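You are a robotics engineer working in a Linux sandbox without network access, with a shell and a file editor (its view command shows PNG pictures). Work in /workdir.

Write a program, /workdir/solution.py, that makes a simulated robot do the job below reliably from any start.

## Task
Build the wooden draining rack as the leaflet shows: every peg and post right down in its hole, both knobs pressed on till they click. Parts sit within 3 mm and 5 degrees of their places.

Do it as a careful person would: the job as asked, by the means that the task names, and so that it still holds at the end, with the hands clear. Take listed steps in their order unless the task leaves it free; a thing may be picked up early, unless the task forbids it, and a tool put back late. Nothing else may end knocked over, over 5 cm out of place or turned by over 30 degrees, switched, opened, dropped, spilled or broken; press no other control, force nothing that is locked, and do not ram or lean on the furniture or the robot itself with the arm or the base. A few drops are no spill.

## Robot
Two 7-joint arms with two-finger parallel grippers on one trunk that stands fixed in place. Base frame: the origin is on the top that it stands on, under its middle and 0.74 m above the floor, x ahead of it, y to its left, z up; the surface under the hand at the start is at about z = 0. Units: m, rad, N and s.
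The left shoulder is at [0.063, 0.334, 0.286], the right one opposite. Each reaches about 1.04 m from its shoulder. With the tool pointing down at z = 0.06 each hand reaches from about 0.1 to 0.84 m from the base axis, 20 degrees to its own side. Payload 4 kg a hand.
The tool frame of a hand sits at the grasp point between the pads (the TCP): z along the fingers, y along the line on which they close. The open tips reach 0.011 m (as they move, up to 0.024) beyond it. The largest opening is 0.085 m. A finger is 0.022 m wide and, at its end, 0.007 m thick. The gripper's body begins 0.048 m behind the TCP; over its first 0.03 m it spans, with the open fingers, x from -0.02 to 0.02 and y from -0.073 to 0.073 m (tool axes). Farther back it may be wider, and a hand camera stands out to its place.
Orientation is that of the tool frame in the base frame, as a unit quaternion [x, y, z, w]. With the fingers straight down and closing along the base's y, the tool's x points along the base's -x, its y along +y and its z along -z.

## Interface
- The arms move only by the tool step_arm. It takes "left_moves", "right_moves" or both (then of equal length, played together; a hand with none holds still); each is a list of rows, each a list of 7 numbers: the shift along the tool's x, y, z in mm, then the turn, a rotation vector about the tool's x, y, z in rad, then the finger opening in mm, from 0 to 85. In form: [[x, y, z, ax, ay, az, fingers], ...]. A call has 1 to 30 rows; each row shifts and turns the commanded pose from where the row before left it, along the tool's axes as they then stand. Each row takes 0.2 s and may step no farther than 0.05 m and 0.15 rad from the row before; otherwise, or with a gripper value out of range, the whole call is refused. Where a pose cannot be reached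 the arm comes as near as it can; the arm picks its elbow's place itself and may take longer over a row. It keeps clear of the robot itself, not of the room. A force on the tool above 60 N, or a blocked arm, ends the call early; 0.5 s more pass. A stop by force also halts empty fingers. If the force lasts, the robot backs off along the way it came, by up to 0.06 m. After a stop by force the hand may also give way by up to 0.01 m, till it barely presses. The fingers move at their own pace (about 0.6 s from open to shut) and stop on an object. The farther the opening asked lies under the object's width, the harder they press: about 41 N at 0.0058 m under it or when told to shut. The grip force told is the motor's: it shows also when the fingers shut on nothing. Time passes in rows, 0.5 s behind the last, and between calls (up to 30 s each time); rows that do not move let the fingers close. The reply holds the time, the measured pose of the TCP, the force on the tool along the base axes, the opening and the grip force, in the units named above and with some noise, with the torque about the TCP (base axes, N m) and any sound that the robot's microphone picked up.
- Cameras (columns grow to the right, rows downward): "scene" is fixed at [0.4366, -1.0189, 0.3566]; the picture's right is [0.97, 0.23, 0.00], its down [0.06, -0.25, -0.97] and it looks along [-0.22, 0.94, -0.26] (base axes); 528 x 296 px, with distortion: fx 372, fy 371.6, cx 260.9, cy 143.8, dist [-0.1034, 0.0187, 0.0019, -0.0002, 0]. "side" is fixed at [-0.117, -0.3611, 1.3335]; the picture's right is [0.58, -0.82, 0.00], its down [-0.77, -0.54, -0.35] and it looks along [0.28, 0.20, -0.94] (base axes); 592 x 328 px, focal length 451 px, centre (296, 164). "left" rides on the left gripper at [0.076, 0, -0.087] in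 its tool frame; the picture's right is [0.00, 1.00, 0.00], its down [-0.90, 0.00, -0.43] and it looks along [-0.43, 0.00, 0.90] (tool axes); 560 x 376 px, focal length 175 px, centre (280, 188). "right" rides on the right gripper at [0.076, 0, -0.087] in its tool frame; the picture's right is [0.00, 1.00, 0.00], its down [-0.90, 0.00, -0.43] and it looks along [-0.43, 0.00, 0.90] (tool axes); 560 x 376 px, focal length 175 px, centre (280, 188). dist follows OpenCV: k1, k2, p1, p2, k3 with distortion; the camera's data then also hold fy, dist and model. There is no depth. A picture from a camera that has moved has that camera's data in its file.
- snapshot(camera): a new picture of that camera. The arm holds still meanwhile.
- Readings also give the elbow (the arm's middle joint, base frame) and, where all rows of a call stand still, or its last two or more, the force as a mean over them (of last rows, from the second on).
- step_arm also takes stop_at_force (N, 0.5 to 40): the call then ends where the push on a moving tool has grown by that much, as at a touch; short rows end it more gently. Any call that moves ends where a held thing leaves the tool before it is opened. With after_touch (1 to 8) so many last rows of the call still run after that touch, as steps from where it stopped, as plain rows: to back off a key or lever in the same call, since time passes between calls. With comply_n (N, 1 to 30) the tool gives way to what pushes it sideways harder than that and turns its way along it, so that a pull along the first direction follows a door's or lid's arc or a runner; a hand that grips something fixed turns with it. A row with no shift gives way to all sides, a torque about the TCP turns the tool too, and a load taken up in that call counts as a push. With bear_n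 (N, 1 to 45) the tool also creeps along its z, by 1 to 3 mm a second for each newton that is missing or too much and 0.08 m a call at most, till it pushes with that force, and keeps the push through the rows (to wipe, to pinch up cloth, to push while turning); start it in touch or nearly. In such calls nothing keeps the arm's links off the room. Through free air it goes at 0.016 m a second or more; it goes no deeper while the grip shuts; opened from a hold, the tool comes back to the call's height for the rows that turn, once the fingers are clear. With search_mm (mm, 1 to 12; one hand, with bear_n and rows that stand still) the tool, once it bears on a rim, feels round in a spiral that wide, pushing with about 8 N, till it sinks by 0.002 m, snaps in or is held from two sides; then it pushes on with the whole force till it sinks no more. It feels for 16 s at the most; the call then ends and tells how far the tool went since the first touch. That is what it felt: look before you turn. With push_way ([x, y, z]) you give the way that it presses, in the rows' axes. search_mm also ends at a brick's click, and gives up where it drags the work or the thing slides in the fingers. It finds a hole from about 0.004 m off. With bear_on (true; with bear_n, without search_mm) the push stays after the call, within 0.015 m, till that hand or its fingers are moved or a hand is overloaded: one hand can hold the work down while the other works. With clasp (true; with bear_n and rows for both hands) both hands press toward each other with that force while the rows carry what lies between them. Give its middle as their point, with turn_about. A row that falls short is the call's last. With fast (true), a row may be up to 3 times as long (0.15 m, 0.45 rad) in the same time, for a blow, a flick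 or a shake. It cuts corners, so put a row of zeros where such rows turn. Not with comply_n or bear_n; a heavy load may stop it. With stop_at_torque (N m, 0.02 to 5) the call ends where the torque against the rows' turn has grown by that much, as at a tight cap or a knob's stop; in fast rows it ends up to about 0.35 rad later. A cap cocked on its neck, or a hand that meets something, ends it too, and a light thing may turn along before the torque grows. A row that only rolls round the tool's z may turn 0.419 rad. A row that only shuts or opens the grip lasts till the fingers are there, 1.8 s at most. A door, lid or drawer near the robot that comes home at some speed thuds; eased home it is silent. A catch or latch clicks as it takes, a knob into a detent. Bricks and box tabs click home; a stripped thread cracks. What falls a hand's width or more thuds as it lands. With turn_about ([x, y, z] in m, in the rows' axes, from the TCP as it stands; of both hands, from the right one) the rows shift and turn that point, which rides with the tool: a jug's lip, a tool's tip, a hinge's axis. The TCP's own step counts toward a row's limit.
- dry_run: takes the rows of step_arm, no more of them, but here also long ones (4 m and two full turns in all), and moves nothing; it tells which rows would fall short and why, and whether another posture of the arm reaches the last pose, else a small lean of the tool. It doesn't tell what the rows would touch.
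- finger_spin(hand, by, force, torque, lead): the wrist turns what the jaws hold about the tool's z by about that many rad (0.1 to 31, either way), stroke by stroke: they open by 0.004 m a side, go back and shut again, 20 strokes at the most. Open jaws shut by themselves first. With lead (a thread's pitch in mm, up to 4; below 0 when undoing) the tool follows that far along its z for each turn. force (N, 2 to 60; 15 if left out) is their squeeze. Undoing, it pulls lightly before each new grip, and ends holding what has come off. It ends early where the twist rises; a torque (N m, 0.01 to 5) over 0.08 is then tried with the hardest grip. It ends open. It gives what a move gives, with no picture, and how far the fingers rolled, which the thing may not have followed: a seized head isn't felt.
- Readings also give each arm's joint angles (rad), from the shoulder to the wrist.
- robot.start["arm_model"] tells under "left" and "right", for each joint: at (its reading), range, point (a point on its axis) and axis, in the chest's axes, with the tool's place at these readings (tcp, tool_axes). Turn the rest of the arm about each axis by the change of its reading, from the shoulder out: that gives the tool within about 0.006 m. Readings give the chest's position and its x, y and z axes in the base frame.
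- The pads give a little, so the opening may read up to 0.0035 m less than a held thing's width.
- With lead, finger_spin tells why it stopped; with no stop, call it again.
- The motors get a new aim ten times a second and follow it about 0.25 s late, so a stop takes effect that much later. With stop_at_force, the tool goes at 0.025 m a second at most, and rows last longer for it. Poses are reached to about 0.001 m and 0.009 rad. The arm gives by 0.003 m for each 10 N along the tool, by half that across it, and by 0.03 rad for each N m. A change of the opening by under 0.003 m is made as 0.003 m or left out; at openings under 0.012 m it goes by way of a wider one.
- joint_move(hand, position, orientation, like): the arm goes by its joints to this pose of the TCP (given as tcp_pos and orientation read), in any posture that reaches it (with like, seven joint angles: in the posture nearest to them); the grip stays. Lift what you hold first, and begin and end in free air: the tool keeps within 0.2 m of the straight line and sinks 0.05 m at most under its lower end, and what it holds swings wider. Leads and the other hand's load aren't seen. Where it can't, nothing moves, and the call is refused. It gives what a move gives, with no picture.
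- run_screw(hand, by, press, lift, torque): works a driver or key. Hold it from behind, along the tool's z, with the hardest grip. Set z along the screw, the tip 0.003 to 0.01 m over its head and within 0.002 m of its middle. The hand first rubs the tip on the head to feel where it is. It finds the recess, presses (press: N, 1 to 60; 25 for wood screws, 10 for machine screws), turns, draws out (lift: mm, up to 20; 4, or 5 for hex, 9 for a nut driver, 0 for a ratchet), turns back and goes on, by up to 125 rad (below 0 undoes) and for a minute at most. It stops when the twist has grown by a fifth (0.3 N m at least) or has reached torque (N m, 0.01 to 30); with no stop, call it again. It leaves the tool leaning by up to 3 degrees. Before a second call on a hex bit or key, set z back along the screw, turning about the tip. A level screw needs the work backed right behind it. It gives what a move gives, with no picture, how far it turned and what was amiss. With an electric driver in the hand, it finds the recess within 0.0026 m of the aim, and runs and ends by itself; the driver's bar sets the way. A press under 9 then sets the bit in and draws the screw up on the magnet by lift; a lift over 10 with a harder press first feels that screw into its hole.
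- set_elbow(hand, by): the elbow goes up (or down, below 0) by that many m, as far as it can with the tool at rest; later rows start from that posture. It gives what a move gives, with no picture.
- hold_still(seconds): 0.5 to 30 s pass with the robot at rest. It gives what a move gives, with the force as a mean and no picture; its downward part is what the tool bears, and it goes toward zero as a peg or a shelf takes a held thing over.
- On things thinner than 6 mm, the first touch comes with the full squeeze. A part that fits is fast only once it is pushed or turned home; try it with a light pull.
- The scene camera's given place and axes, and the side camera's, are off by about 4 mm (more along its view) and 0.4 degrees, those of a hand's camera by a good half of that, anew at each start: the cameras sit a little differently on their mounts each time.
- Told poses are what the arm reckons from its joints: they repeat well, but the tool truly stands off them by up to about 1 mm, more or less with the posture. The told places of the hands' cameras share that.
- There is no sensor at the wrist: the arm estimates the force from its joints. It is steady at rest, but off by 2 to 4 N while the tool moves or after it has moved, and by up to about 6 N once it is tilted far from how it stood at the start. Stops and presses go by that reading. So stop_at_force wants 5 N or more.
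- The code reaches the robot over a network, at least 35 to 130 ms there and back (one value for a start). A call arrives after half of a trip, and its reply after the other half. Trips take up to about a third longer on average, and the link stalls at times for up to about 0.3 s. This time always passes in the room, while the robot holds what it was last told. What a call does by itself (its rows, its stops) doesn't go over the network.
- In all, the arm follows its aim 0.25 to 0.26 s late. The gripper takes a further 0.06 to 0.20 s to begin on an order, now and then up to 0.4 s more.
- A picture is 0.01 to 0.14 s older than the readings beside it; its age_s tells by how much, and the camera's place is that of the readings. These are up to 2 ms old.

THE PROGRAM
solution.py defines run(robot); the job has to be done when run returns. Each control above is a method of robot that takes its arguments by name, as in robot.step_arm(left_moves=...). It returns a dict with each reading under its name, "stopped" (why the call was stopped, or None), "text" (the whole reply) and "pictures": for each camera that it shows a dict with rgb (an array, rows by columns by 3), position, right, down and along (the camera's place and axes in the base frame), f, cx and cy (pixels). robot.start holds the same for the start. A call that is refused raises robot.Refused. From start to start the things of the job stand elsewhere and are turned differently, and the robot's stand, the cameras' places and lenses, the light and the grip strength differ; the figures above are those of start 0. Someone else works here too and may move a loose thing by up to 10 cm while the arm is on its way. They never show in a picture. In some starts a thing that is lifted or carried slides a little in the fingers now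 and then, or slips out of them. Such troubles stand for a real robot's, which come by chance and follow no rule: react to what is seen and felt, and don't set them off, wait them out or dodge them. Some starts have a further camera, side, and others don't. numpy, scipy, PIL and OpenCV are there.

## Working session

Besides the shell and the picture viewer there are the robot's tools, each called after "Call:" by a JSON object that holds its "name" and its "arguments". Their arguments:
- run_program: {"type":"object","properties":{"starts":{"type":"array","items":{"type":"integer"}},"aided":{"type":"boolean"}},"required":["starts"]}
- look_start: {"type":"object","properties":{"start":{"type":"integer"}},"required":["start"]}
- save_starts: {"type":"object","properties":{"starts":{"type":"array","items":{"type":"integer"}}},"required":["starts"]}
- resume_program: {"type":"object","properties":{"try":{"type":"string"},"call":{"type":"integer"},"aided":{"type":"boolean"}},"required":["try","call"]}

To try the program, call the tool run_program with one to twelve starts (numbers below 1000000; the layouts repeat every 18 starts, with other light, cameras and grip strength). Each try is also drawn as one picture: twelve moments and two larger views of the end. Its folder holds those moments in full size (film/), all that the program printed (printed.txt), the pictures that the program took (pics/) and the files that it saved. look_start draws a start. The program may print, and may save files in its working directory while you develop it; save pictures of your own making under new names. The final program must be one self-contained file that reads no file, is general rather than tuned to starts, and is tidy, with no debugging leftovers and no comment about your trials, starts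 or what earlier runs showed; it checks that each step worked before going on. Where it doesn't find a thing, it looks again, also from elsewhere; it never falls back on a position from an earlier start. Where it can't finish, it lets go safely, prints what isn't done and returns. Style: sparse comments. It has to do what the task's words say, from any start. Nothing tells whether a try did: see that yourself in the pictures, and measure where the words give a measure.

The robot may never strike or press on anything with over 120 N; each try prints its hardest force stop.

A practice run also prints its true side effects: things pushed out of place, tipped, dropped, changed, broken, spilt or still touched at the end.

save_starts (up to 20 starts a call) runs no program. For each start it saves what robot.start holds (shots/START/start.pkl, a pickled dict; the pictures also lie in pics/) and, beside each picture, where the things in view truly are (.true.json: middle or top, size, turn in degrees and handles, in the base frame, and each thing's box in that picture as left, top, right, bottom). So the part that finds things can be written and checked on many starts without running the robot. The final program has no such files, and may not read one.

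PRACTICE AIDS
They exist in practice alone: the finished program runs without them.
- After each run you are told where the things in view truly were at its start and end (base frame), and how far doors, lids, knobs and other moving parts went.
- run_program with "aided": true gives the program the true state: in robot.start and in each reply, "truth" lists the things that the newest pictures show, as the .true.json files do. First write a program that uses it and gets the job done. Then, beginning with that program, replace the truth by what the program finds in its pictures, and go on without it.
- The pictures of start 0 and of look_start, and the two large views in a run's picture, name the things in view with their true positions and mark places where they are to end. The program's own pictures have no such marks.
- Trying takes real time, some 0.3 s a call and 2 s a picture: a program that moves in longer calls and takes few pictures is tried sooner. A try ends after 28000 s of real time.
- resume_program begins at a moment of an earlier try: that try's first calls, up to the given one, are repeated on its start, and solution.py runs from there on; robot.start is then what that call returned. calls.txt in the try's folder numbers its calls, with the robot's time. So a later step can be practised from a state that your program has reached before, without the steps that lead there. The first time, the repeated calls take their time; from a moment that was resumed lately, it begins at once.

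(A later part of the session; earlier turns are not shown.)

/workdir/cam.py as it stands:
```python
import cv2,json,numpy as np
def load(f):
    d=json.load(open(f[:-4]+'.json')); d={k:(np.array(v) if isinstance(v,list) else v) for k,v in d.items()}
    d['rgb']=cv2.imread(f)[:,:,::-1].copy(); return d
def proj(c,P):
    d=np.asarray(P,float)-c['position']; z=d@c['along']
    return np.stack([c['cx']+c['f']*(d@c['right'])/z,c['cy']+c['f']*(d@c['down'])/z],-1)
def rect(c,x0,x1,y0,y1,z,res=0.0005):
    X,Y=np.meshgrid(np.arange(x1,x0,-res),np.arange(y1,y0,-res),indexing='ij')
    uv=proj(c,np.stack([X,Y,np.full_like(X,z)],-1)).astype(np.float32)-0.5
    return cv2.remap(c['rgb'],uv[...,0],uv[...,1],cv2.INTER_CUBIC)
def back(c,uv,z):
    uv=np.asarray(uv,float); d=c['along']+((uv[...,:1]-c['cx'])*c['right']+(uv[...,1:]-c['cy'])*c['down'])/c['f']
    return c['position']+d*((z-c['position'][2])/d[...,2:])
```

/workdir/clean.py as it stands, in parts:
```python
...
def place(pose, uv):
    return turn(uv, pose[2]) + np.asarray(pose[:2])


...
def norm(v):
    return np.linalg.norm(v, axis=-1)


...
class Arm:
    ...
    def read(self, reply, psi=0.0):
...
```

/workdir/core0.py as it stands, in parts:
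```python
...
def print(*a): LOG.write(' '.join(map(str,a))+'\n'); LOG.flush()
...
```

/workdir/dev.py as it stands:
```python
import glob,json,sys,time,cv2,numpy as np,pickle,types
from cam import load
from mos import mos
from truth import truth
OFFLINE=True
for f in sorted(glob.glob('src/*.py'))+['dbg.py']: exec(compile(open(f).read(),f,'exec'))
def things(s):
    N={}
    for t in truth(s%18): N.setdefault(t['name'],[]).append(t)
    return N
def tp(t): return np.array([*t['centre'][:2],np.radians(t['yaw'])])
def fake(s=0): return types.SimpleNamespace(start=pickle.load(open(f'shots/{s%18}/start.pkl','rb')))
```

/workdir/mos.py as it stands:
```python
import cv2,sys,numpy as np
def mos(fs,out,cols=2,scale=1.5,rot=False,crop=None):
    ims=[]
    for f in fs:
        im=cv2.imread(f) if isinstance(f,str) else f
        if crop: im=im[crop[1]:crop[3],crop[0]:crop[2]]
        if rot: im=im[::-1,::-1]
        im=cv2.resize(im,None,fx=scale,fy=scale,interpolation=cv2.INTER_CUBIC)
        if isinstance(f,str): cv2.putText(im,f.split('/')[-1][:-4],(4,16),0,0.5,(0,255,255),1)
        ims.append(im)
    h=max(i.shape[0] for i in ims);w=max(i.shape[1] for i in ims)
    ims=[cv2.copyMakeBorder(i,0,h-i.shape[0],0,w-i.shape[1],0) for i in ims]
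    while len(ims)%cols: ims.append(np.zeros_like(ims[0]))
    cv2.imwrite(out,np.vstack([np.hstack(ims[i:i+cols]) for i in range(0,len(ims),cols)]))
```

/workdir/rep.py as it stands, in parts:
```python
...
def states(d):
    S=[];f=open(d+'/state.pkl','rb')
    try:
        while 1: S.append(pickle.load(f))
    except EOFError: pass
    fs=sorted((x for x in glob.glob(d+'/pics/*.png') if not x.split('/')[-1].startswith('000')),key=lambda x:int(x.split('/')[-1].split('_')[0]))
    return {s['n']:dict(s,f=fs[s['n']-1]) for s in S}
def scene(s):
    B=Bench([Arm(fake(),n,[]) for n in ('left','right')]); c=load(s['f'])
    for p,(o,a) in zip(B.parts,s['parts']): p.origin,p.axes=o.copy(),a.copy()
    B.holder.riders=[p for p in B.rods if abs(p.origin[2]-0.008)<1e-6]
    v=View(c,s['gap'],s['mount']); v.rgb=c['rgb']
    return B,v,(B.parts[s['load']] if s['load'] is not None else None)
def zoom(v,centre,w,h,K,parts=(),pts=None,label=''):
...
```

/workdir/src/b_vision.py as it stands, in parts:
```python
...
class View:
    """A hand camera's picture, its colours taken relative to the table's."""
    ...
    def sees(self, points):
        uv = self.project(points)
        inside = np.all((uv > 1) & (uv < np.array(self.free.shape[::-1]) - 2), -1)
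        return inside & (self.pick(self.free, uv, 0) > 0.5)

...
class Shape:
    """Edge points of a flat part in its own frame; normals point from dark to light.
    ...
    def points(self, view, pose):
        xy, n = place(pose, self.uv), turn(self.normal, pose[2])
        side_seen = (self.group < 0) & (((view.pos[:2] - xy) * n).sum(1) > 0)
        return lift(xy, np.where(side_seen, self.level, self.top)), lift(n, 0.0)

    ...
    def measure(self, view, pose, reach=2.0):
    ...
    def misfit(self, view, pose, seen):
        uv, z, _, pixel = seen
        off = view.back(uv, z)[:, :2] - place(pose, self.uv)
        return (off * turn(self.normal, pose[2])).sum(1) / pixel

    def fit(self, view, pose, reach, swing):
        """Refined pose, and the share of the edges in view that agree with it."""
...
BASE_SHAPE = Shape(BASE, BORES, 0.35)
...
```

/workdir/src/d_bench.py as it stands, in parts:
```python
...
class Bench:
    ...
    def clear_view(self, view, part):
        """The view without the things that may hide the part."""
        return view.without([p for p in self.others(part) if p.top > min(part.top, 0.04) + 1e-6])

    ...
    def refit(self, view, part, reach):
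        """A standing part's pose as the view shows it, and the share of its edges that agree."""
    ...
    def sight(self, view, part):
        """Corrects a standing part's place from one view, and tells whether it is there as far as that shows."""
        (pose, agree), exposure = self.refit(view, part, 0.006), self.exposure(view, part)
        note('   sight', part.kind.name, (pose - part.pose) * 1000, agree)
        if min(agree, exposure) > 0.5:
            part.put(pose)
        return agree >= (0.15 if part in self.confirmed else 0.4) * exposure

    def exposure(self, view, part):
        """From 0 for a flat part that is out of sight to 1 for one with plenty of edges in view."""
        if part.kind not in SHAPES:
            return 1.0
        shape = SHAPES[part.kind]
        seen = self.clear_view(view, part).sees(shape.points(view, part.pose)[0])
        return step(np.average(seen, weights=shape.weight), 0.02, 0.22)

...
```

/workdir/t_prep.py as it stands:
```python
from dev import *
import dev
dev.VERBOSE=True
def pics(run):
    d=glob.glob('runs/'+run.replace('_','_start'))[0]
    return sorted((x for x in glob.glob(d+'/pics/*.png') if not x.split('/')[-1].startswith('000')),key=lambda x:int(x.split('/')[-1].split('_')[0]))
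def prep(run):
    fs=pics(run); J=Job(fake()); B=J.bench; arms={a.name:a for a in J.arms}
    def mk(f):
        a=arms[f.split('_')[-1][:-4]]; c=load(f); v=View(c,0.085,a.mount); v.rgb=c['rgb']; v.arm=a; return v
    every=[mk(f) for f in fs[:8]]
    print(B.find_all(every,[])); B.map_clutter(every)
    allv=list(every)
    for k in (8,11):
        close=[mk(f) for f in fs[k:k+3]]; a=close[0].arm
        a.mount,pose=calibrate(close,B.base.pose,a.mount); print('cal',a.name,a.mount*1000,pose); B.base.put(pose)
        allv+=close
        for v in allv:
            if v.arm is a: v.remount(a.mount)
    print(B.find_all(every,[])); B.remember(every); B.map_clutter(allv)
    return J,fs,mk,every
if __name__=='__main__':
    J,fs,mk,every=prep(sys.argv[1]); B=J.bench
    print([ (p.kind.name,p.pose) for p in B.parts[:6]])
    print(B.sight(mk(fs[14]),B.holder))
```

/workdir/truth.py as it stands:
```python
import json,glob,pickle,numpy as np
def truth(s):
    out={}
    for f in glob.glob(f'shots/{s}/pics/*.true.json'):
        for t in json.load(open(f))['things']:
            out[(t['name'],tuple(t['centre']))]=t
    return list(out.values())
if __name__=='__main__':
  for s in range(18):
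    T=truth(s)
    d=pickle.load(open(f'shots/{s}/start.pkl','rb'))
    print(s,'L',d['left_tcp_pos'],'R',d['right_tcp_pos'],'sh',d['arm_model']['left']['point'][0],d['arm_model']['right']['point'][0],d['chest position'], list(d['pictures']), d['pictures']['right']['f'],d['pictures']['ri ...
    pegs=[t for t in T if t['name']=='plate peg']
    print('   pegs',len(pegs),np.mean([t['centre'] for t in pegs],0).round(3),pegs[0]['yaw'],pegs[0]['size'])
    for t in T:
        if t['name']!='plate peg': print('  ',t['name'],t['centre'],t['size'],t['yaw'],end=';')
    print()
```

View /workdir/viz/a.png

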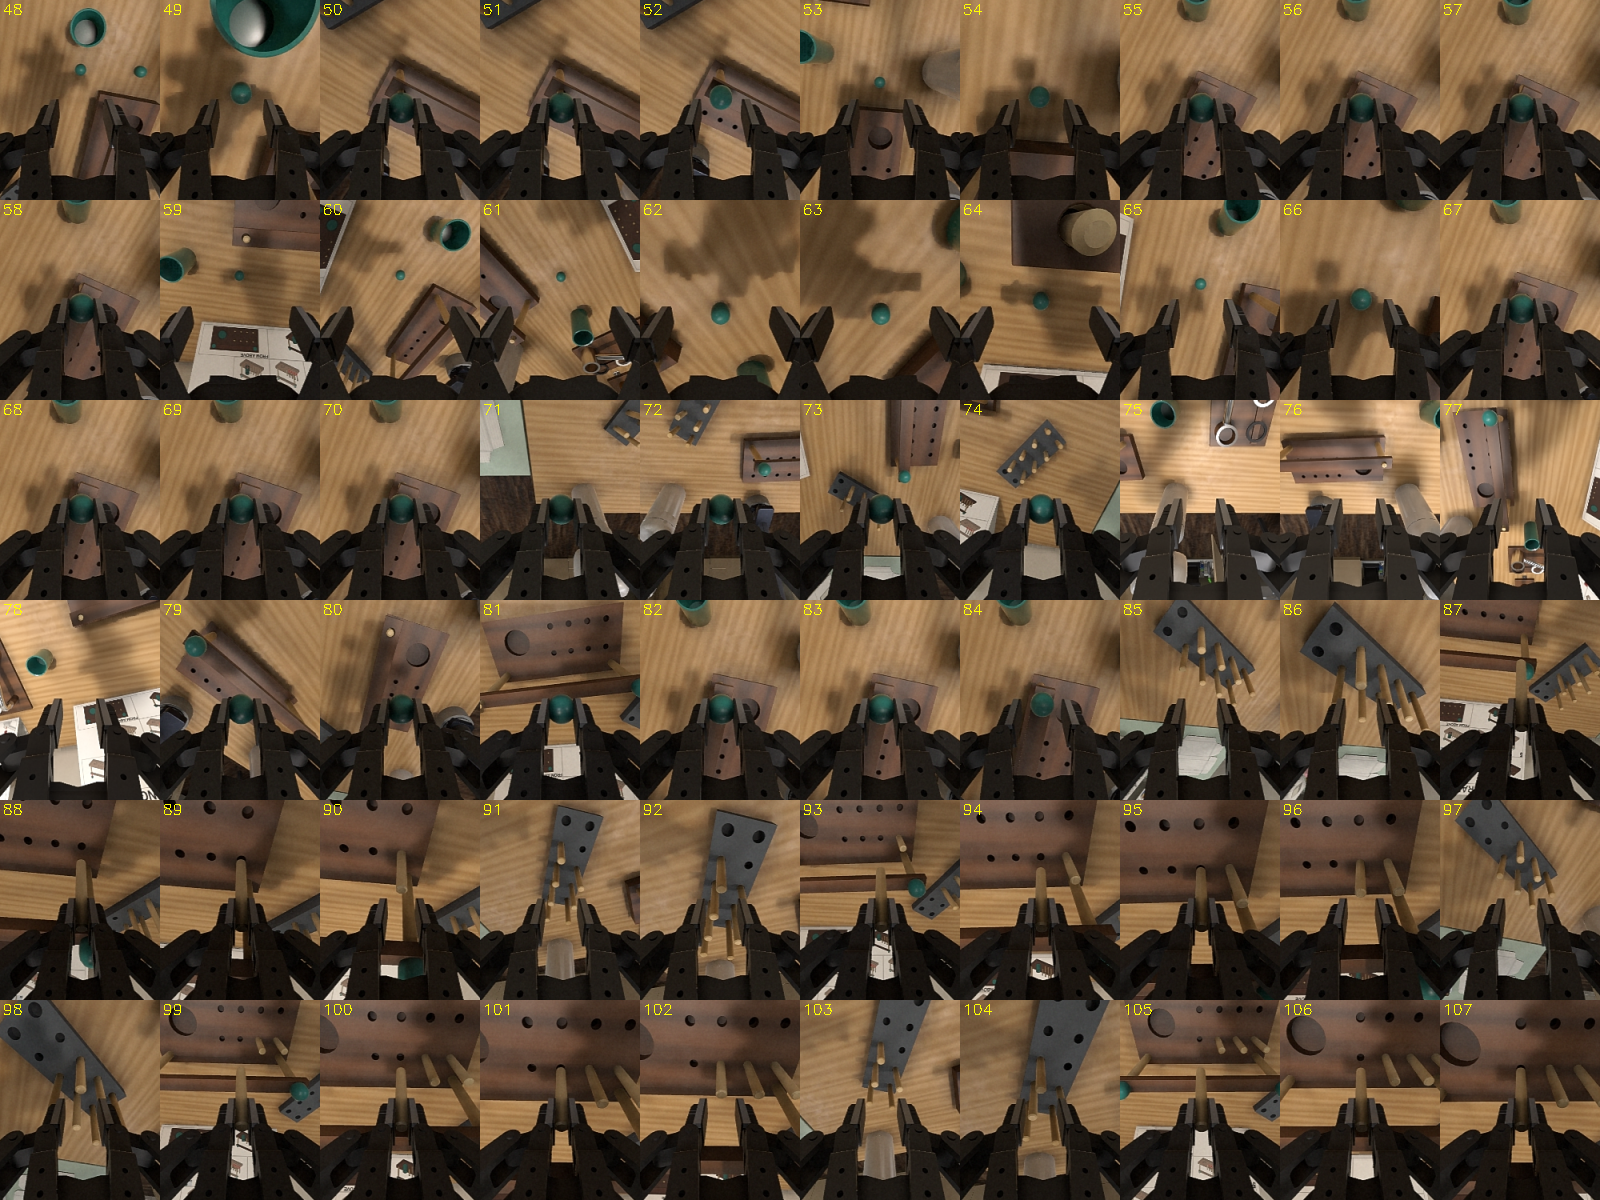

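```bash
cd /workdir && cat > /tmp/t.py <<'EOF'
from t_prep import *
from rep import zoom
import dev
dev.VERBOSE=False
J,fs,mk,every=prep('039_2025'); B=J.bench; dev.VERBOSE=True
p0=B.base.pose; print('base',p0)
def fitted(p,spot):
    p.origin,p.axes=B.base.at(spot),B.base.axes; B.base.riders.append(p)
    if p in B.holder.riders: B.holder.riders.remove(p)
for p,s in zip([B.rods[0],B.rods[1],B.rail,B.knobs[0]],J.steps): fitted(p,s[2])
B.knobs[1].origin=np.array([-1,0,0.])
out=[]
for k in (50,51,52,55,56,57,58,67,68,69,70,79,80,81,82,83,84):
    a=[a for a in J.arms if a.name in fs[k]][0]; c=load(fs[k]); v=View(c,0.0235,a.mount); v.rgb=c['rgb']
    if k in (67,82): pass
    B.sight(v,B.base); tip=B.base.at((0.128,0.052,0.171))
    print(k,np.round((B.base.pose-p0)*1000,1),'exp %.2f'%B.exposure(v,B.base),'tip',np.round(tip*1000,1),'cam',np.round(v.pos*1000,1))
    if k in (56,57,68,83):
        P=BASE_SHAPE.points(v,B.base.pose)[0]
        out.append(zoom(v,(285,235),120,170,4,[],P[B.clear_view(v,B.base).sees(P)],k))
mos(out,'viz/a.png',4,1)
EOF
PYTHONPATH=.:$PYTHONPATH python3 /tmp/t.py
```

```text
[]
cal left [-1.471  2.682 -1.691  1.867  1.868  0.721] [ 0.202 -0.075 -1.534]
cal right [ 0.733  1.803  2.374 -3.046  0.133 -0.713] [ 0.201 -0.073 -1.529]
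[]
base [ 0.201 -0.075 -1.531]
   sight base [2.9 -4.6 44.0] 0.391
50 [0. 0. 0.] exp 0.63 tip [ 258.5 -200.4  171. ] cam [298.6  84.7 323.6]
   sight base [2.7 -2.1 34.3] 0.476
51 [0. 0. 0.] exp 0.63 tip [ 258.5 -200.4  171. ] cam [298.2  84.1 320.1]
   sight base [5.7 3.1 69.4] 0.660
52 [ 5.7  3.1 69.4] exp 0.57 tip [ 272.9 -193.   171. ] cam [297.7  84.6 320.6]
   sight base [-4.8 -3.7 -70.5] 0.820
55 [ 5.7  3.1 69.4] exp 0.34 tip [ 272.9 -193.   171. ] cam [ 282.5 -233.7  330.4]
   sight base [-4.7 -4.1 -72.2] 0.856
56 [ 5.7  3.1 69.4] exp 0.34 tip [ 272.9 -193.   171. ] cam [ 282.4 -234.1  326. ]
   sight base [-5.0 -3.7 -64.6] 0.679
57 [ 5.7  3.1 69.4] exp 0.34 tip [ 272.9 -193.   171. ] cam [ 286.2 -234.9  321.3]
   sight base [-4.2 -3.8 -75.7] 0.714
58 [ 5.7  3.1 69.4] exp 0.32 tip [ 272.9 -193.   171. ] cam [ 284.4 -232.   321.8]
   sight base [-5.4 -4.1 -70.1] 0.891
67 [ 5.7  3.1 69.4] exp 0.44 tip [ 272.9 -193.   171. ] cam [ 278.  -236.   331.7]
   sight base [-5.3 -3.8 -67.1] 0.887
68 [ 5.7  3.1 69.4] exp 0.44 tip [ 272.9 -193.   171. ] cam [ 278.5 -236.   327.1]
   sight base [-4.7 -4.0 -68.4] 0.825
69 [ 5.7  3.1 69.4] exp 0.49 tip [ 272.9 -193.   171. ] cam [ 280.1 -235.5  321.2]
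   sight base [-5.3 -4.2 -66.7] 0.825
70 [ 5.7  3.1 69.4] exp 0.43 tip [ 272.9 -193.   171. ] cam [ 278.3 -237.7  321. ]
   sight base [0.9 -0.6 -13.7] 0.732
79 [ 6.6  2.5 55.7] exp 1.00 tip [ 272.1 -194.5  171. ] cam [310.8  34.9 360.7]
   sight base [-6.0 -2.9 -55.0] 0.814
80 [ 0.7 -0.3  0.7] exp 1.00 tip [ 259.3 -200.7  171. ] cam [ 253.  -218.5  360.5]
   sight base [-0.200 0.017 -3.652] 0.994
81 [ 0.5 -0.3 -3. ] exp 1.00 tip [ 258.6 -200.9  171. ] cam [146.2 -60.8 359.7]
   sight base [0.467 -0.421 0.682] 1.000
82 [ 0.9 -0.7 -2.3] exp 0.55 tip [ 259.2 -201.3  171. ] cam [ 271.3 -238.8  331.3]
   sight base [-0.156 -0.102 1.307] 0.984
83 [ 0.8 -0.8 -1. ] exp 0.58 tip [ 259.2 -201.3  171. ] cam [ 271.1 -237.7  327.1]
   sight base [0.368 0.094 -1.723] 0.947
84 [ 1.1 -0.7 -2.7] exp 0.51 tip [ 259.3 -201.3  171. ] cam [ 272.5 -240.   321. ]
```

View /workdir/viz/a.png

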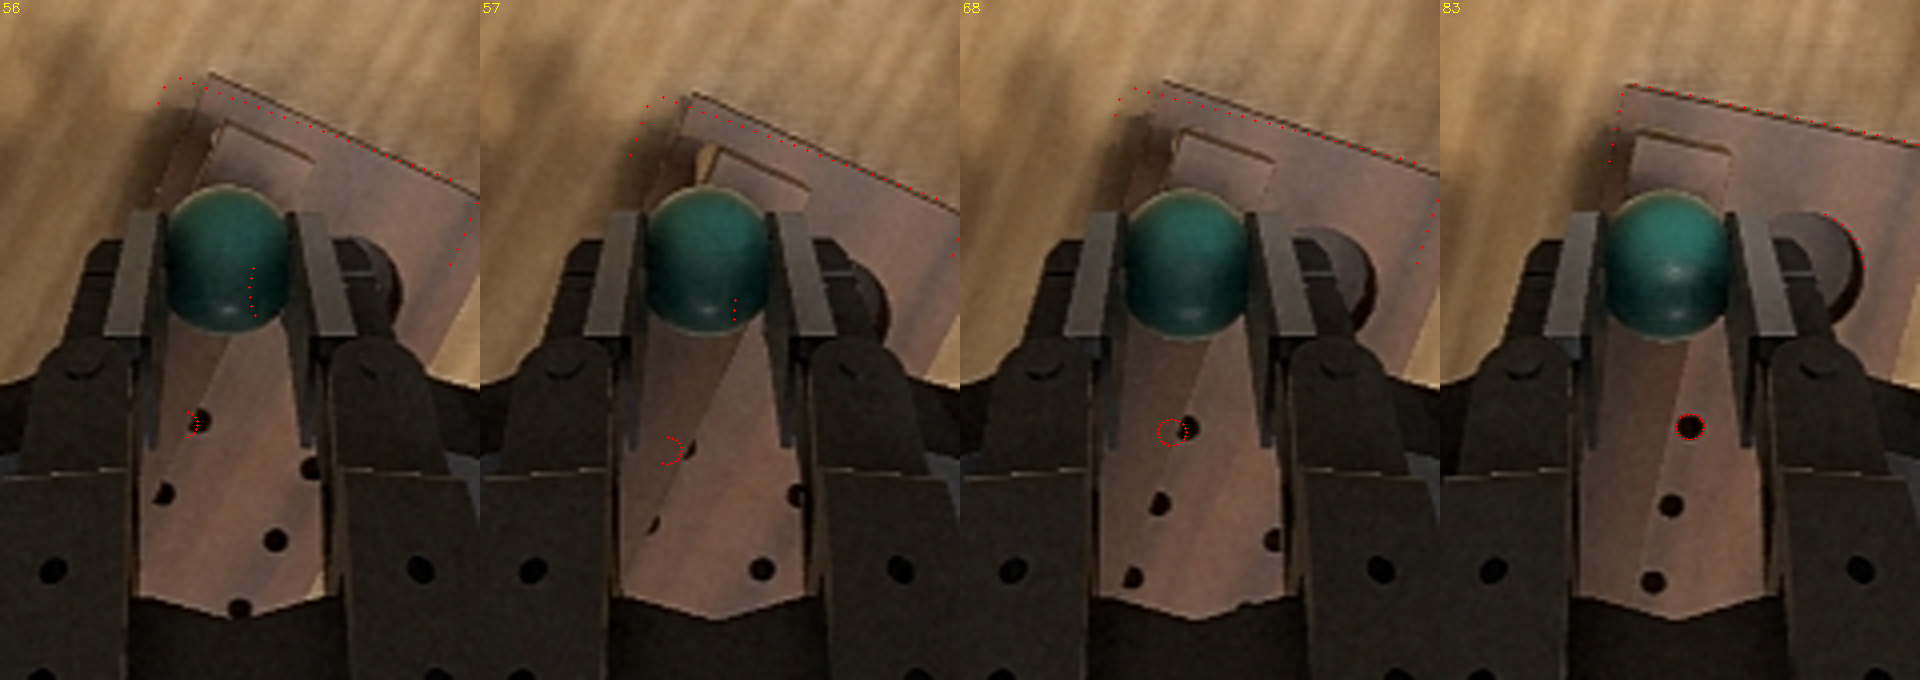

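```bash
cd /workdir && cat > t_sight.py <<'EOF'
from rep import *
import re,dev
dev.note=lambda *a: None
HUED=Shape(BASE,BORES,0.35,by_hue=True)
def detail(shape,view,pose):
    seen=shape.measure(view,pose,1.5); shown=view.sees(shape.points(view,pose)[0])
    ok=(abs(shape.misfit(view,pose,seen))<0.9)&(seen[2]>0.1*shape.weight)&shown
    b=shape.group>=0
    return [(ok&b).sum(),(shown&b).sum(),(ok&~b).sum(),(shown&~b).sum()]
R=[]
for d in sorted(glob.glob('runs/03[0-8]*/')+glob.glob('runs/040*/'))[int(sys.argv[1])::2]:
    try: t=open(d+'log.txt').read(); S=states(d)
    except Exception: continue
    ns=[int(m.group(1)) for m in re.finditer(r'look#(\d+) \w\n   sight base',t)]
    ns=[n for n in ns if n in S]
    if not ns: continue
    P=np.array([np.r_[S[n]['parts'][0][0][:2],np.arctan2(S[n]['parts'][0][1][1,0],S[n]['parts'][0][1][0,0])] for n in ns]); ref=np.median(P,0)
    for n in ns:
        B,v,ld=scene(S[n]); B.base.put(ref); row=dict(d=d,n=n,ref=ref,load=ld.kind.name if ld else '',pos=v.pos,exp=B.exposure(v,B.base))
        cv=B.clear_view(v,B.base)
        for name,shape in (('plain',BASE_SHAPE),('hued',HUED)):
            SHAPES[BOARD]=shape
            pose,agree=B.refit(v,B.base,0.006); row[name]=(pose,agree,detail(shape,cv,pose),detail(shape,cv,ref))
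        SHAPES[BOARD]=BASE_SHAPE
        R.append(row)
pickle.dump(R,open('/tmp/sight%s.pkl'%sys.argv[1],'wb'))
EOF
export PYTHONPATH=.:$PYTHONPATH; (OMP_NUM_THREADS=1 python3 t_sight.py 0 > /tmp/c0.txt 2>&1 &) ; time OMP_NUM_THREADS=1 python3 t_sight.py 1; sleep 20; ls -la /tmp/sight*; cat /tmp/c0.txt
```

```text
-rw-r--r-- 1 agent agent 550224 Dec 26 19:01 /tmp/sight0.pkl
-rw-r--r-- 1 agent agent 546096 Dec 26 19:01 /tmp/sight1.pkl
real	0m55.314s
user	0m54.100s
sys	0m0.573s
```

```bash
cd /workdir && cat > /tmp/t.py <<'EOF'
from dev import *
R=pickle.load(open('/tmp/sight0.pkl','rb'))+pickle.load(open('/tmp/sight1.pkl','rb'))
print(len(R))
def err(r,k):
    p=r[k][0]; H=np.array(POST_HOLES+[PEG_HOLES[4],POT_HOLE]); return norm(place(p,H)-place(r['ref'],H)).max()*1000
for k in ('plain','hued'):
    E=np.array([err(r,k) for r in R]); A=np.array([r[k][1] for r in R]); X=np.array([r['exp'] for r in R]); N=np.array([r[k][2][0] for r in R])
    acc=(A>0.5)&(X>0.5)
    print(k,'accepted',acc.sum(),'err pct',np.percentile(E[acc],[50,90,99,100]),'low agree',np.sort(A/np.maximum(X,1e-3))[:8])
    for lo,hi in ((0,1),(1,10),(10,20),(20,30),(30,45),(45,70),(70,999)):
        m=acc&(N>=lo)&(N<hi)
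        if m.any(): print('  bores',lo,hi,m.sum(),np.percentile(E[m],[50,90,100]), 'not accepted',(~acc&(N>=lo)&(N<hi)).sum())
    for r,e in sorted(zip(R,E),key=lambda x:-x[1])[:14]: print('   ',r['d'][5:],r['n'],r['load'],'err %.1f agree %.2f exp %.2f'%(e,r[k][1],r['exp']),r[k][2],r[k][3])
EOF
PYTHONPATH=.:$PYTHONPATH python3 /tmp/t.py
```

```text
1883
plain accepted 1805 err pct [ 0.582  1.911  3.673 14.726] low agree [0.437 0.521 0.67  0.681 0.689 0.702 0.706 0.707]
  bores 0 1 2 [1.86  3.09  3.398] not accepted 49
  bores 1 10 2 [1.907 1.982 2.001] not accepted 19
  bores 10 20 29 [0.982 2.699 3.894] not accepted 7
  bores 20 30 109 [0.824 2.353 3.854] not accepted 2
  bores 30 45 135 [0.647 1.775 3.896] not accepted 0
  bores 45 70 277 [ 0.572  1.703 13.003] not accepted 0
  bores 70 999 1251 [ 0.558  1.84  14.726] not accepted 1
    035_start1016/ 20  err 14.7 agree 0.94 exp 1.00 [np.int64(156), np.int64(156), np.int64(80), np.int64(90)] [np.int64(29), np.int64(170), np.int64(58), np.int64(93)]
    035_start1016/ 17 post err 14.6 agree 0.94 exp 1.00 [np.int64(160), np.int64(160), np.int64(76), np.int64(88)] [np.int64(18), np.int64(178), np.int64(52), np.int64(93)]
    035_start1016/ 18 post err 14.5 agree 0.93 exp 1.00 [np.int64(159), np.int64(159), np.int64(72), np.int64(88)] [np.int64(23), np.int64(178), np.int64(52), np.int64(91)]
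    035_start1016/ 23 post err 13.3 agree 0.95 exp 1.00 [np.int64(96), np.int64(97), np.int64(54), np.int64(56)] [np.int64(21), np.int64(79), np.int64(21), np.int64(55)]
    035_start1016/ 24 post err 13.2 agree 0.96 exp 1.00 [np.int64(97), np.int64(97), np.int64(54), np.int64(56)] [np.int64(24), np.int64(81), np.int64(21), np.int64(55)]
    035_start1016/ 26  err 13.0 agree 0.91 exp 1.00 [np.int64(60), np.int64(60), np.int64(71), np.int64(78)] [np.int64(13), np.int64(64), np.int64(24), np.int64(81)]
    035_start1016/ 30 rail err 12.3 agree 0.90 exp 1.00 [np.int64(113), np.int64(118), np.int64(45), np.int64(45)] [np.int64(12), np.int64(108), np.int64(7), np.int64(44)]
    035_start1016/ 29 rail err 12.0 agree 0.89 exp 1.00 [np.int64(91), np.int64(95), np.int64(44), np.int64(44)] [np.int64(16), np.int64(89), np.int64(7), np.int64(42)]
    035_start1016/ 31 rail err 7.0 agree 0.44 exp 1.00 [np.int64(71), np.int64(113), np.int64(0), np.int64(45)] [np.int64(25), np.int64(108), np.int64(0), np.int64(44)]
    032_start1004/ 39 knob err 4.7 agree 0.96 exp 0.21 [np.int64(5), np.int64(6), np.int64(17), np.int64(49)] [np.int64(0), np.int64(0), np.int64(33), np.int64(50)]
    038_start2014/ 59 knob err 4.7 agree 0.65 exp 0.35 [np.int64(1), np.int64(7), np.int64(9), np.int64(50)] [np.int64(8), np.int64(8), np.int64(28), np.int64(51)]
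    038_start2014/ 58 knob err 4.6 agree 0.75 exp 0.33 [np.int64(6), np.int64(8), np.int64(12), np.int64(51)] [np.int64(7), np.int64(7), np.int64(27), np.int64(50)]
    032_start1004/ 41  err 4.6 agree 0.86 exp 0.21 [np.int64(5), np.int64(7), np.int64(15), np.int64(49)] [np.int64(0), np.int64(0), np.int64(33), np.int64(50)]
    038_start2008/ 17 post err 4.2 agree 0.93 exp 1.00 [np.int64(167), np.int64(167), np.int64(76), np.int64(87)] [np.int64(61), np.int64(172), np.int64(41), np.int64(88)]
hued accepted 1729 err pct [ 0.573  1.898  3.682 13.764] low agree [0.422 0.436 0.446 0.449 0.46  0.46  0.464 0.466]
  bores 0 1 1 [0.364 0.364 0.364] not accepted 46
  bores 1 10 1 [1.898 1.898 1.898] not accepted 23
  bores 10 20 12 [1.246 2.467 3.397] not accepted 22
  bores 20 30 59 [0.999 2.554 3.944] not accepted 52
  bores 30 45 133 [0.618 1.723 3.928] not accepted 4
  bores 45 70 272 [ 0.573  1.696 13.764] not accepted 7
  bores 70 999 1251 [ 0.554  1.845 13.665] not accepted 0
    035_start1016/ 26  err 13.8 agree 0.76 exp 1.00 [np.int64(60), np.int64(60), np.int64(44), np.int64(77)] [np.int64(13), np.int64(64), np.int64(7), np.int64(81)]
    035_start1016/ 20  err 13.7 agree 0.82 exp 1.00 [np.int64(146), np.int64(157), np.int64(52), np.int64(90)] [np.int64(29), np.int64(170), np.int64(19), np.int64(93)]
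    035_start1016/ 23 post err 13.2 agree 0.79 exp 1.00 [np.int64(96), np.int64(97), np.int64(29), np.int64(56)] [np.int64(21), np.int64(79), np.int64(9), np.int64(55)]
    035_start1016/ 24 post err 13.1 agree 0.80 exp 1.00 [np.int64(97), np.int64(97), np.int64(30), np.int64(56)] [np.int64(24), np.int64(81), np.int64(10), np.int64(55)]
    035_start1016/ 18 post err 13.0 agree 0.73 exp 1.00 [np.int64(136), np.int64(165), np.int64(47), np.int64(88)] [np.int64(23), np.int64(178), np.int64(19), np.int64(91)]
    035_start1016/ 17 post err 13.0 agree 0.77 exp 1.00 [np.int64(139), np.int64(166), np.int64(43), np.int64(88)] [np.int64(18), np.int64(178), np.int64(21), np.int64(93)]
    035_start1016/ 30 rail err 12.3 agree 0.90 exp 1.00 [np.int64(113), np.int64(118), np.int64(45), np.int64(45)] [np.int64(12), np.int64(108), np.int64(7), np.int64(44)]
    035_start1016/ 29 rail err 12.0 agree 0.89 exp 1.00 [np.int64(91), np.int64(95), np.int64(44), np.int64(44)] [np.int64(16), np.int64(89), np.int64(7), np.int64(42)]
    030_start529/ 96 pot err 7.6 agree 0.35 exp 0.78 [np.int64(24), np.int64(33), np.int64(14), np.int64(75)] [np.int64(19), np.int64(24), np.int64(4), np.int64(75)]
    030_start529/ 93 pot err 7.2 agree 0.37 exp 0.77 [np.int64(22), np.int64(32), np.int64(18), np.int64(75)] [np.int64(22), np.int64(23), np.int64(8), np.int64(76)]
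    035_start1016/ 31 rail err 6.3 agree 0.48 exp 1.00 [np.int64(68), np.int64(112), np.int64(0), np.int64(45)] [np.int64(25), np.int64(108), np.int64(0), np.int64(44)]
    030_start529/ 95 pot err 6.0 agree 0.36 exp 0.78 [np.int64(24), np.int64(33), np.int64(15), np.int64(75)] [np.int64(21), np.int64(24), np.int64(1), np.int64(74)]
    030_start529/ 92 pot err 6.0 agree 0.36 exp 0.77 [np.int64(22), np.int64(26), np.int64(20), np.int64(76)] [np.int64(20), np.int64(23), np.int64(12), np.int64(76)]
    032_start1004/ 41  err 5.2 agree 0.89 exp 0.21 [np.int64(5), np.int64(7), np.int64(10), np.int64(48)] [np.int64(0), np.int64(0), np.int64(33), np.int64(50)]
```

```bash
cd /workdir && cat > /tmp/t.py <<'EOF'
from t_prep import *
from rep import zoom
import dev
dev.VERBOSE=False
J,fs,mk,every=prep('039_2025'); B=J.bench
def detail(shape,view,pose):
    seen=shape.measure(view,pose,1.5); shown=view.sees(shape.points(view,pose)[0])
    ok=(abs(shape.misfit(view,pose,seen))<0.9)&(seen[2]>0.1*shape.weight)&shown
    b=shape.group>=0
    return [int(x) for x in ((ok&b).sum(),(shown&b).sum(),(ok&~b).sum(),(shown&~b).sum())]
p0=B.base.pose; print('base',p0)
def fitted(p,spot):
    p.origin,p.axes=B.base.at(spot),B.base.axes; B.base.riders.append(p)
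    if p in B.holder.riders: B.holder.riders.remove(p)
for p,s in zip([B.rods[0],B.rods[1],B.rail,B.knobs[0]],J.steps): fitted(p,s[2])
B.knobs[1].origin=np.array([-1,0,0.])
out=[]
for k in (50,51,52):
    a=[a for a in J.arms if a.name in fs[k]][0]; c=load(fs[k]); v=View(c,0.0235 if k<52 else 0.038,a.mount); v.rgb=c['rgb']
    cv=B.clear_view(v,B.base)
    for dp in ((0,0,0),(0.0008,-0.0005,-0.002),(0,0.001,0.002)):
        B.base.put(p0+dp)
        pose,agree=B.refit(v,B.base,0.006); n=BASE_SHAPE.fit(cv,B.base.pose,0,0)
        print(k,np.round((pose-p0)*1000,1),round(agree,2),detail(BASE_SHAPE,cv,pose),'near',np.round((n[0]-p0)*1000,1),round(n[1],2),detail(BASE_SHAPE,cv,n[0]),'exp',B.exposure(v,B.base))
    P=BASE_SHAPE.points(v,p0)[0]
    out.append(zoom(v,(310,215),170,170,3,[],P[cv.sees(P)],k))
mos(out,'viz/a.png',4,1)
EOF
PYTHONPATH=.:$PYTHONPATH python3 /tmp/t.py; sed -n 20,118p src/b_vision.py
```

```text
[]
cal left [-1.471  2.682 -1.691  1.867  1.868  0.721] [ 0.202 -0.075 -1.534]
cal right [ 0.733  1.803  2.374 -3.046  0.133 -0.713] [ 0.201 -0.073 -1.529]
[]
base [ 0.201 -0.075 -1.531]
50 [ 2.9 -4.6 44. ] 0.39 [12, 26, 22, 61] near [ 2.9 -4.6 44. ] 0.39 [12, 26, 22, 61] exp 0.6277367124252023
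50 [ 2.9 -4.6 44.4] 0.44 [12, 26, 23, 61] near [ 2.8 -4.4 44.9] 0.41 [12, 26, 23, 61] exp 0.6277367124252023
50 [ 1.5  5.8 36.4] 0.48 [5, 25, 32, 63] near [ 1.5  5.8 36.4] 0.48 [5, 25, 32, 63] exp 0.63389651531151
51 [ 2.7 -2.1 34.3] 0.48 [9, 23, 32, 61] near [ 2.7 -2.1 34.3] 0.48 [9, 23, 32, 61] exp 0.6277367124252023
51 [ 3.1 -2.4 37.7] 0.47 [9, 24, 32, 60] near [ 3.1 -2.4 37.7] 0.48 [9, 24, 32, 60] exp 0.6215769095388946
51 [ 1.6  5.4 40.8] 0.49 [6, 24, 31, 63] near [ 1.6  5.4 40.8] 0.49 [6, 24, 31, 63] exp 0.63389651531151
52 [ 3.8  1.8 44.7] 0.67 [31, 37, 27, 67] near [ 1.9  0.4 16.9] 0.57 [31, 31, 29, 68] exp 0.8758887715593101
52 [ 1.9  0.4 17.4] 0.57 [31, 31, 29, 68] near [ 1.9  0.4 17.4] 0.57 [31, 31, 29, 68] exp 0.8582893347412882
52 [ 1.8  0.3 15.3] 0.56 [31, 31, 28, 68] near [ 1.8  0.3 15.3] 0.56 [31, 31, 28, 68] exp 0.8873284054910242
        self.free[int(self.centre[1] + 0.72 * self.f):] = 0
        fingers = [s @ self.tool_axes.T + self.tool for s in gripper_solids(gap)[:8]]
        self.between = self.free * ~self.silhouette(fingers, 1)
        self.free[self.silhouette(fingers, 7)] = 0
        log = np.log(cv2.GaussianBlur(rgb, (0, 0), 0.8) + 6)
        lab = np.stack([log.mean(2), log[..., 0] - log[..., 1], log[..., 1] - log[..., 2]], -1)
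        pixels = lab[self.free > 0][::7]
        pixels = pixels[(pixels[:, 1] > 0.05) & (pixels[:, 1] < 0.45)]
        table = np.array([4.9, 0.23, 0.38])
        if len(pixels) > 100:
            pixels = pixels[pixels[:, 2] > np.percentile(pixels[:, 2], 90) - 0.08]
            table = np.median(pixels[pixels[:, 0] >= np.percentile(pixels[:, 0], 30)], 0)
        light, red, yellow = np.moveaxis((lab - table).astype(np.float32), -1, 0)
        self.light, self.red, self.yellow = light, red, yellow
        self.grey = cv2.GaussianBlur(rgb @ np.float32([0.45, 0.55, 0]), (0, 0), 0.6)
        paint = np.exp(table[0] + np.array([[2, 1], [-1, 1], [-1, -2]]) @ table[1:] / 3)
        tones = cv2.GaussianBlur(rgb, (0, 0), 0.6) / np.float32(paint)
        self.gold, self.jade = tones @ np.float32([-0.3, 1, -0.35]), tones @ np.float32([-0.75, 1, 0])
        vivid = step(-red, 0.33, 0.55)
        self.teal = vivid * step(yellow, -0.6, -0.45)
        self.wood = step(red - yellow - 0.1 * light, 0.1, 0.2) * step(red, -0.17, -0.1) * step(-light, 0, 0.15)
        self.slate = (step(-red, 0.1, 0.17) * step(-yellow, 0.2, 0.28) * step(-light, 0.1, 0.3)
                      * step(light, -1.3, -1.05) * (1 - vivid))
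        self.table = (step(yellow - 0.12 * np.minimum(light, 0), -0.16, -0.1) * step(red, -0.16, -0.11)
                      * step(yellow - red, -0.14, -0.1) * step(-yellow, -0.28, -0.2) * step(light, -1.0, -0.8))

    def remount(self, mount):
        self.pos = self.told + self.told_axes @ mount[:3]
        self.axes = self.told_axes @ Rotation.from_rotvec(mount[3:]).as_matrix()

    def project(self, points):
        d = (np.asarray(points) - self.pos) @ self.axes
        return np.clip(self.centre - 0.5 + self.f * d[..., :2] / np.maximum(d[..., 2:], 0.004), -9e3, 9e3)

    def ray(self, uv):
        return lift((np.asarray(uv) + 0.5 - self.centre) / self.f, 1.0) @ self.axes.T

    def back(self, uv, z):
        d = self.ray(uv)
        return self.pos + d * ((z - self.pos[2]) / d[..., 2])[..., None]

    def silhouette(self, solids, grow=0):
        mask = np.zeros(self.free.shape, np.uint8)
        for s in solids:
            hull = cv2.convexHull(np.round(self.project(s) * 8).astype(np.int32))
            cv2.fillConvexPoly(mask, hull, 1, shift=3)
        return cv2.dilate(mask, np.ones((2 * grow + 1,) * 2, np.uint8)) > 0

    def cut(self, solid):
        """The piece of a convex solid that lies before the camera."""
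        depth = ((solid - self.pos) @ self.axes[:, 2:]) - 0.015
        front, behind = depth[:, 0] > 0, depth[:, 0] <= 0
        share = depth[front, None] / (depth[front, None] - depth[behind])
        return np.vstack([solid[front], *(solid[front, None] * (1 - share) + solid[behind] * share)])

    def without(self, parts, grow=2):
        """The same view with these parts left out."""
        view, solids = copy.copy(self), [self.cut(s) for p in parts for s in p.solids()]
        view.free = self.free * ~self.silhouette([s for s in solids if len(s)], grow)
        return view

    def close_up(self):
        """The same view, right up to the fingers."""
        view = copy.copy(self)
        view.free = self.between
        return view

    def pick(self, image, uv, order=1):
        values = ndimage.map_coordinates(image, uv.reshape(-1, 2).T[::-1], order=order, mode='nearest')
        return values.reshape(uv.shape[:-1])

    def sample(self, image, points):
        return self.pick(image, self.project(points))

    def sees(self, points):
        uv = self.project(points)
        inside = np.all((uv > 1) & (uv < np.array(self.free.shape[::-1]) - 2), -1)
        return inside & (self.pick(self.free, uv, 0) > 0.5)

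    def edges(self, image, points, normals, reach):
        uv = self.project(points)
        along = self.project(points + 0.001 * normals) - uv
        found, rise = self.rises(image, uv, along / np.maximum(norm(along), 1e-9)[:, None], reach)
        return found, rise * self.sees(points)

    def rises(self, image, uv, along, reach):
        """Pixels near these where the image rises most in the given ways, and by how much."""
        t = np.arange(-reach - 0.5, reach + 0.6, 0.25)
        line = self.pick(image, uv[:, None] + t[:, None] * along[:, None])
        rise = ndimage.gaussian_filter1d(line, 2.0, axis=1, order=1, mode='nearest') * 4
        k = np.clip(rise.argmax(1), 1, len(t) - 2)
        a, b, c = (rise[np.arange(len(k)), k + i] for i in (-1, 0, 1))
        shift = t[k] + 0.125 * (a - c) / np.minimum(a - 2 * b + c, -1e-9)
        good = (abs(shift) < reach) & (b >= a) & (b >= c)
        return uv + np.where(good, shift, 0)[:, None] * along, np.where(good, np.maximum(b, 0), 0)


class Shape:
    """Edge points of a flat part in its own frame; normals point from dark to light.
```

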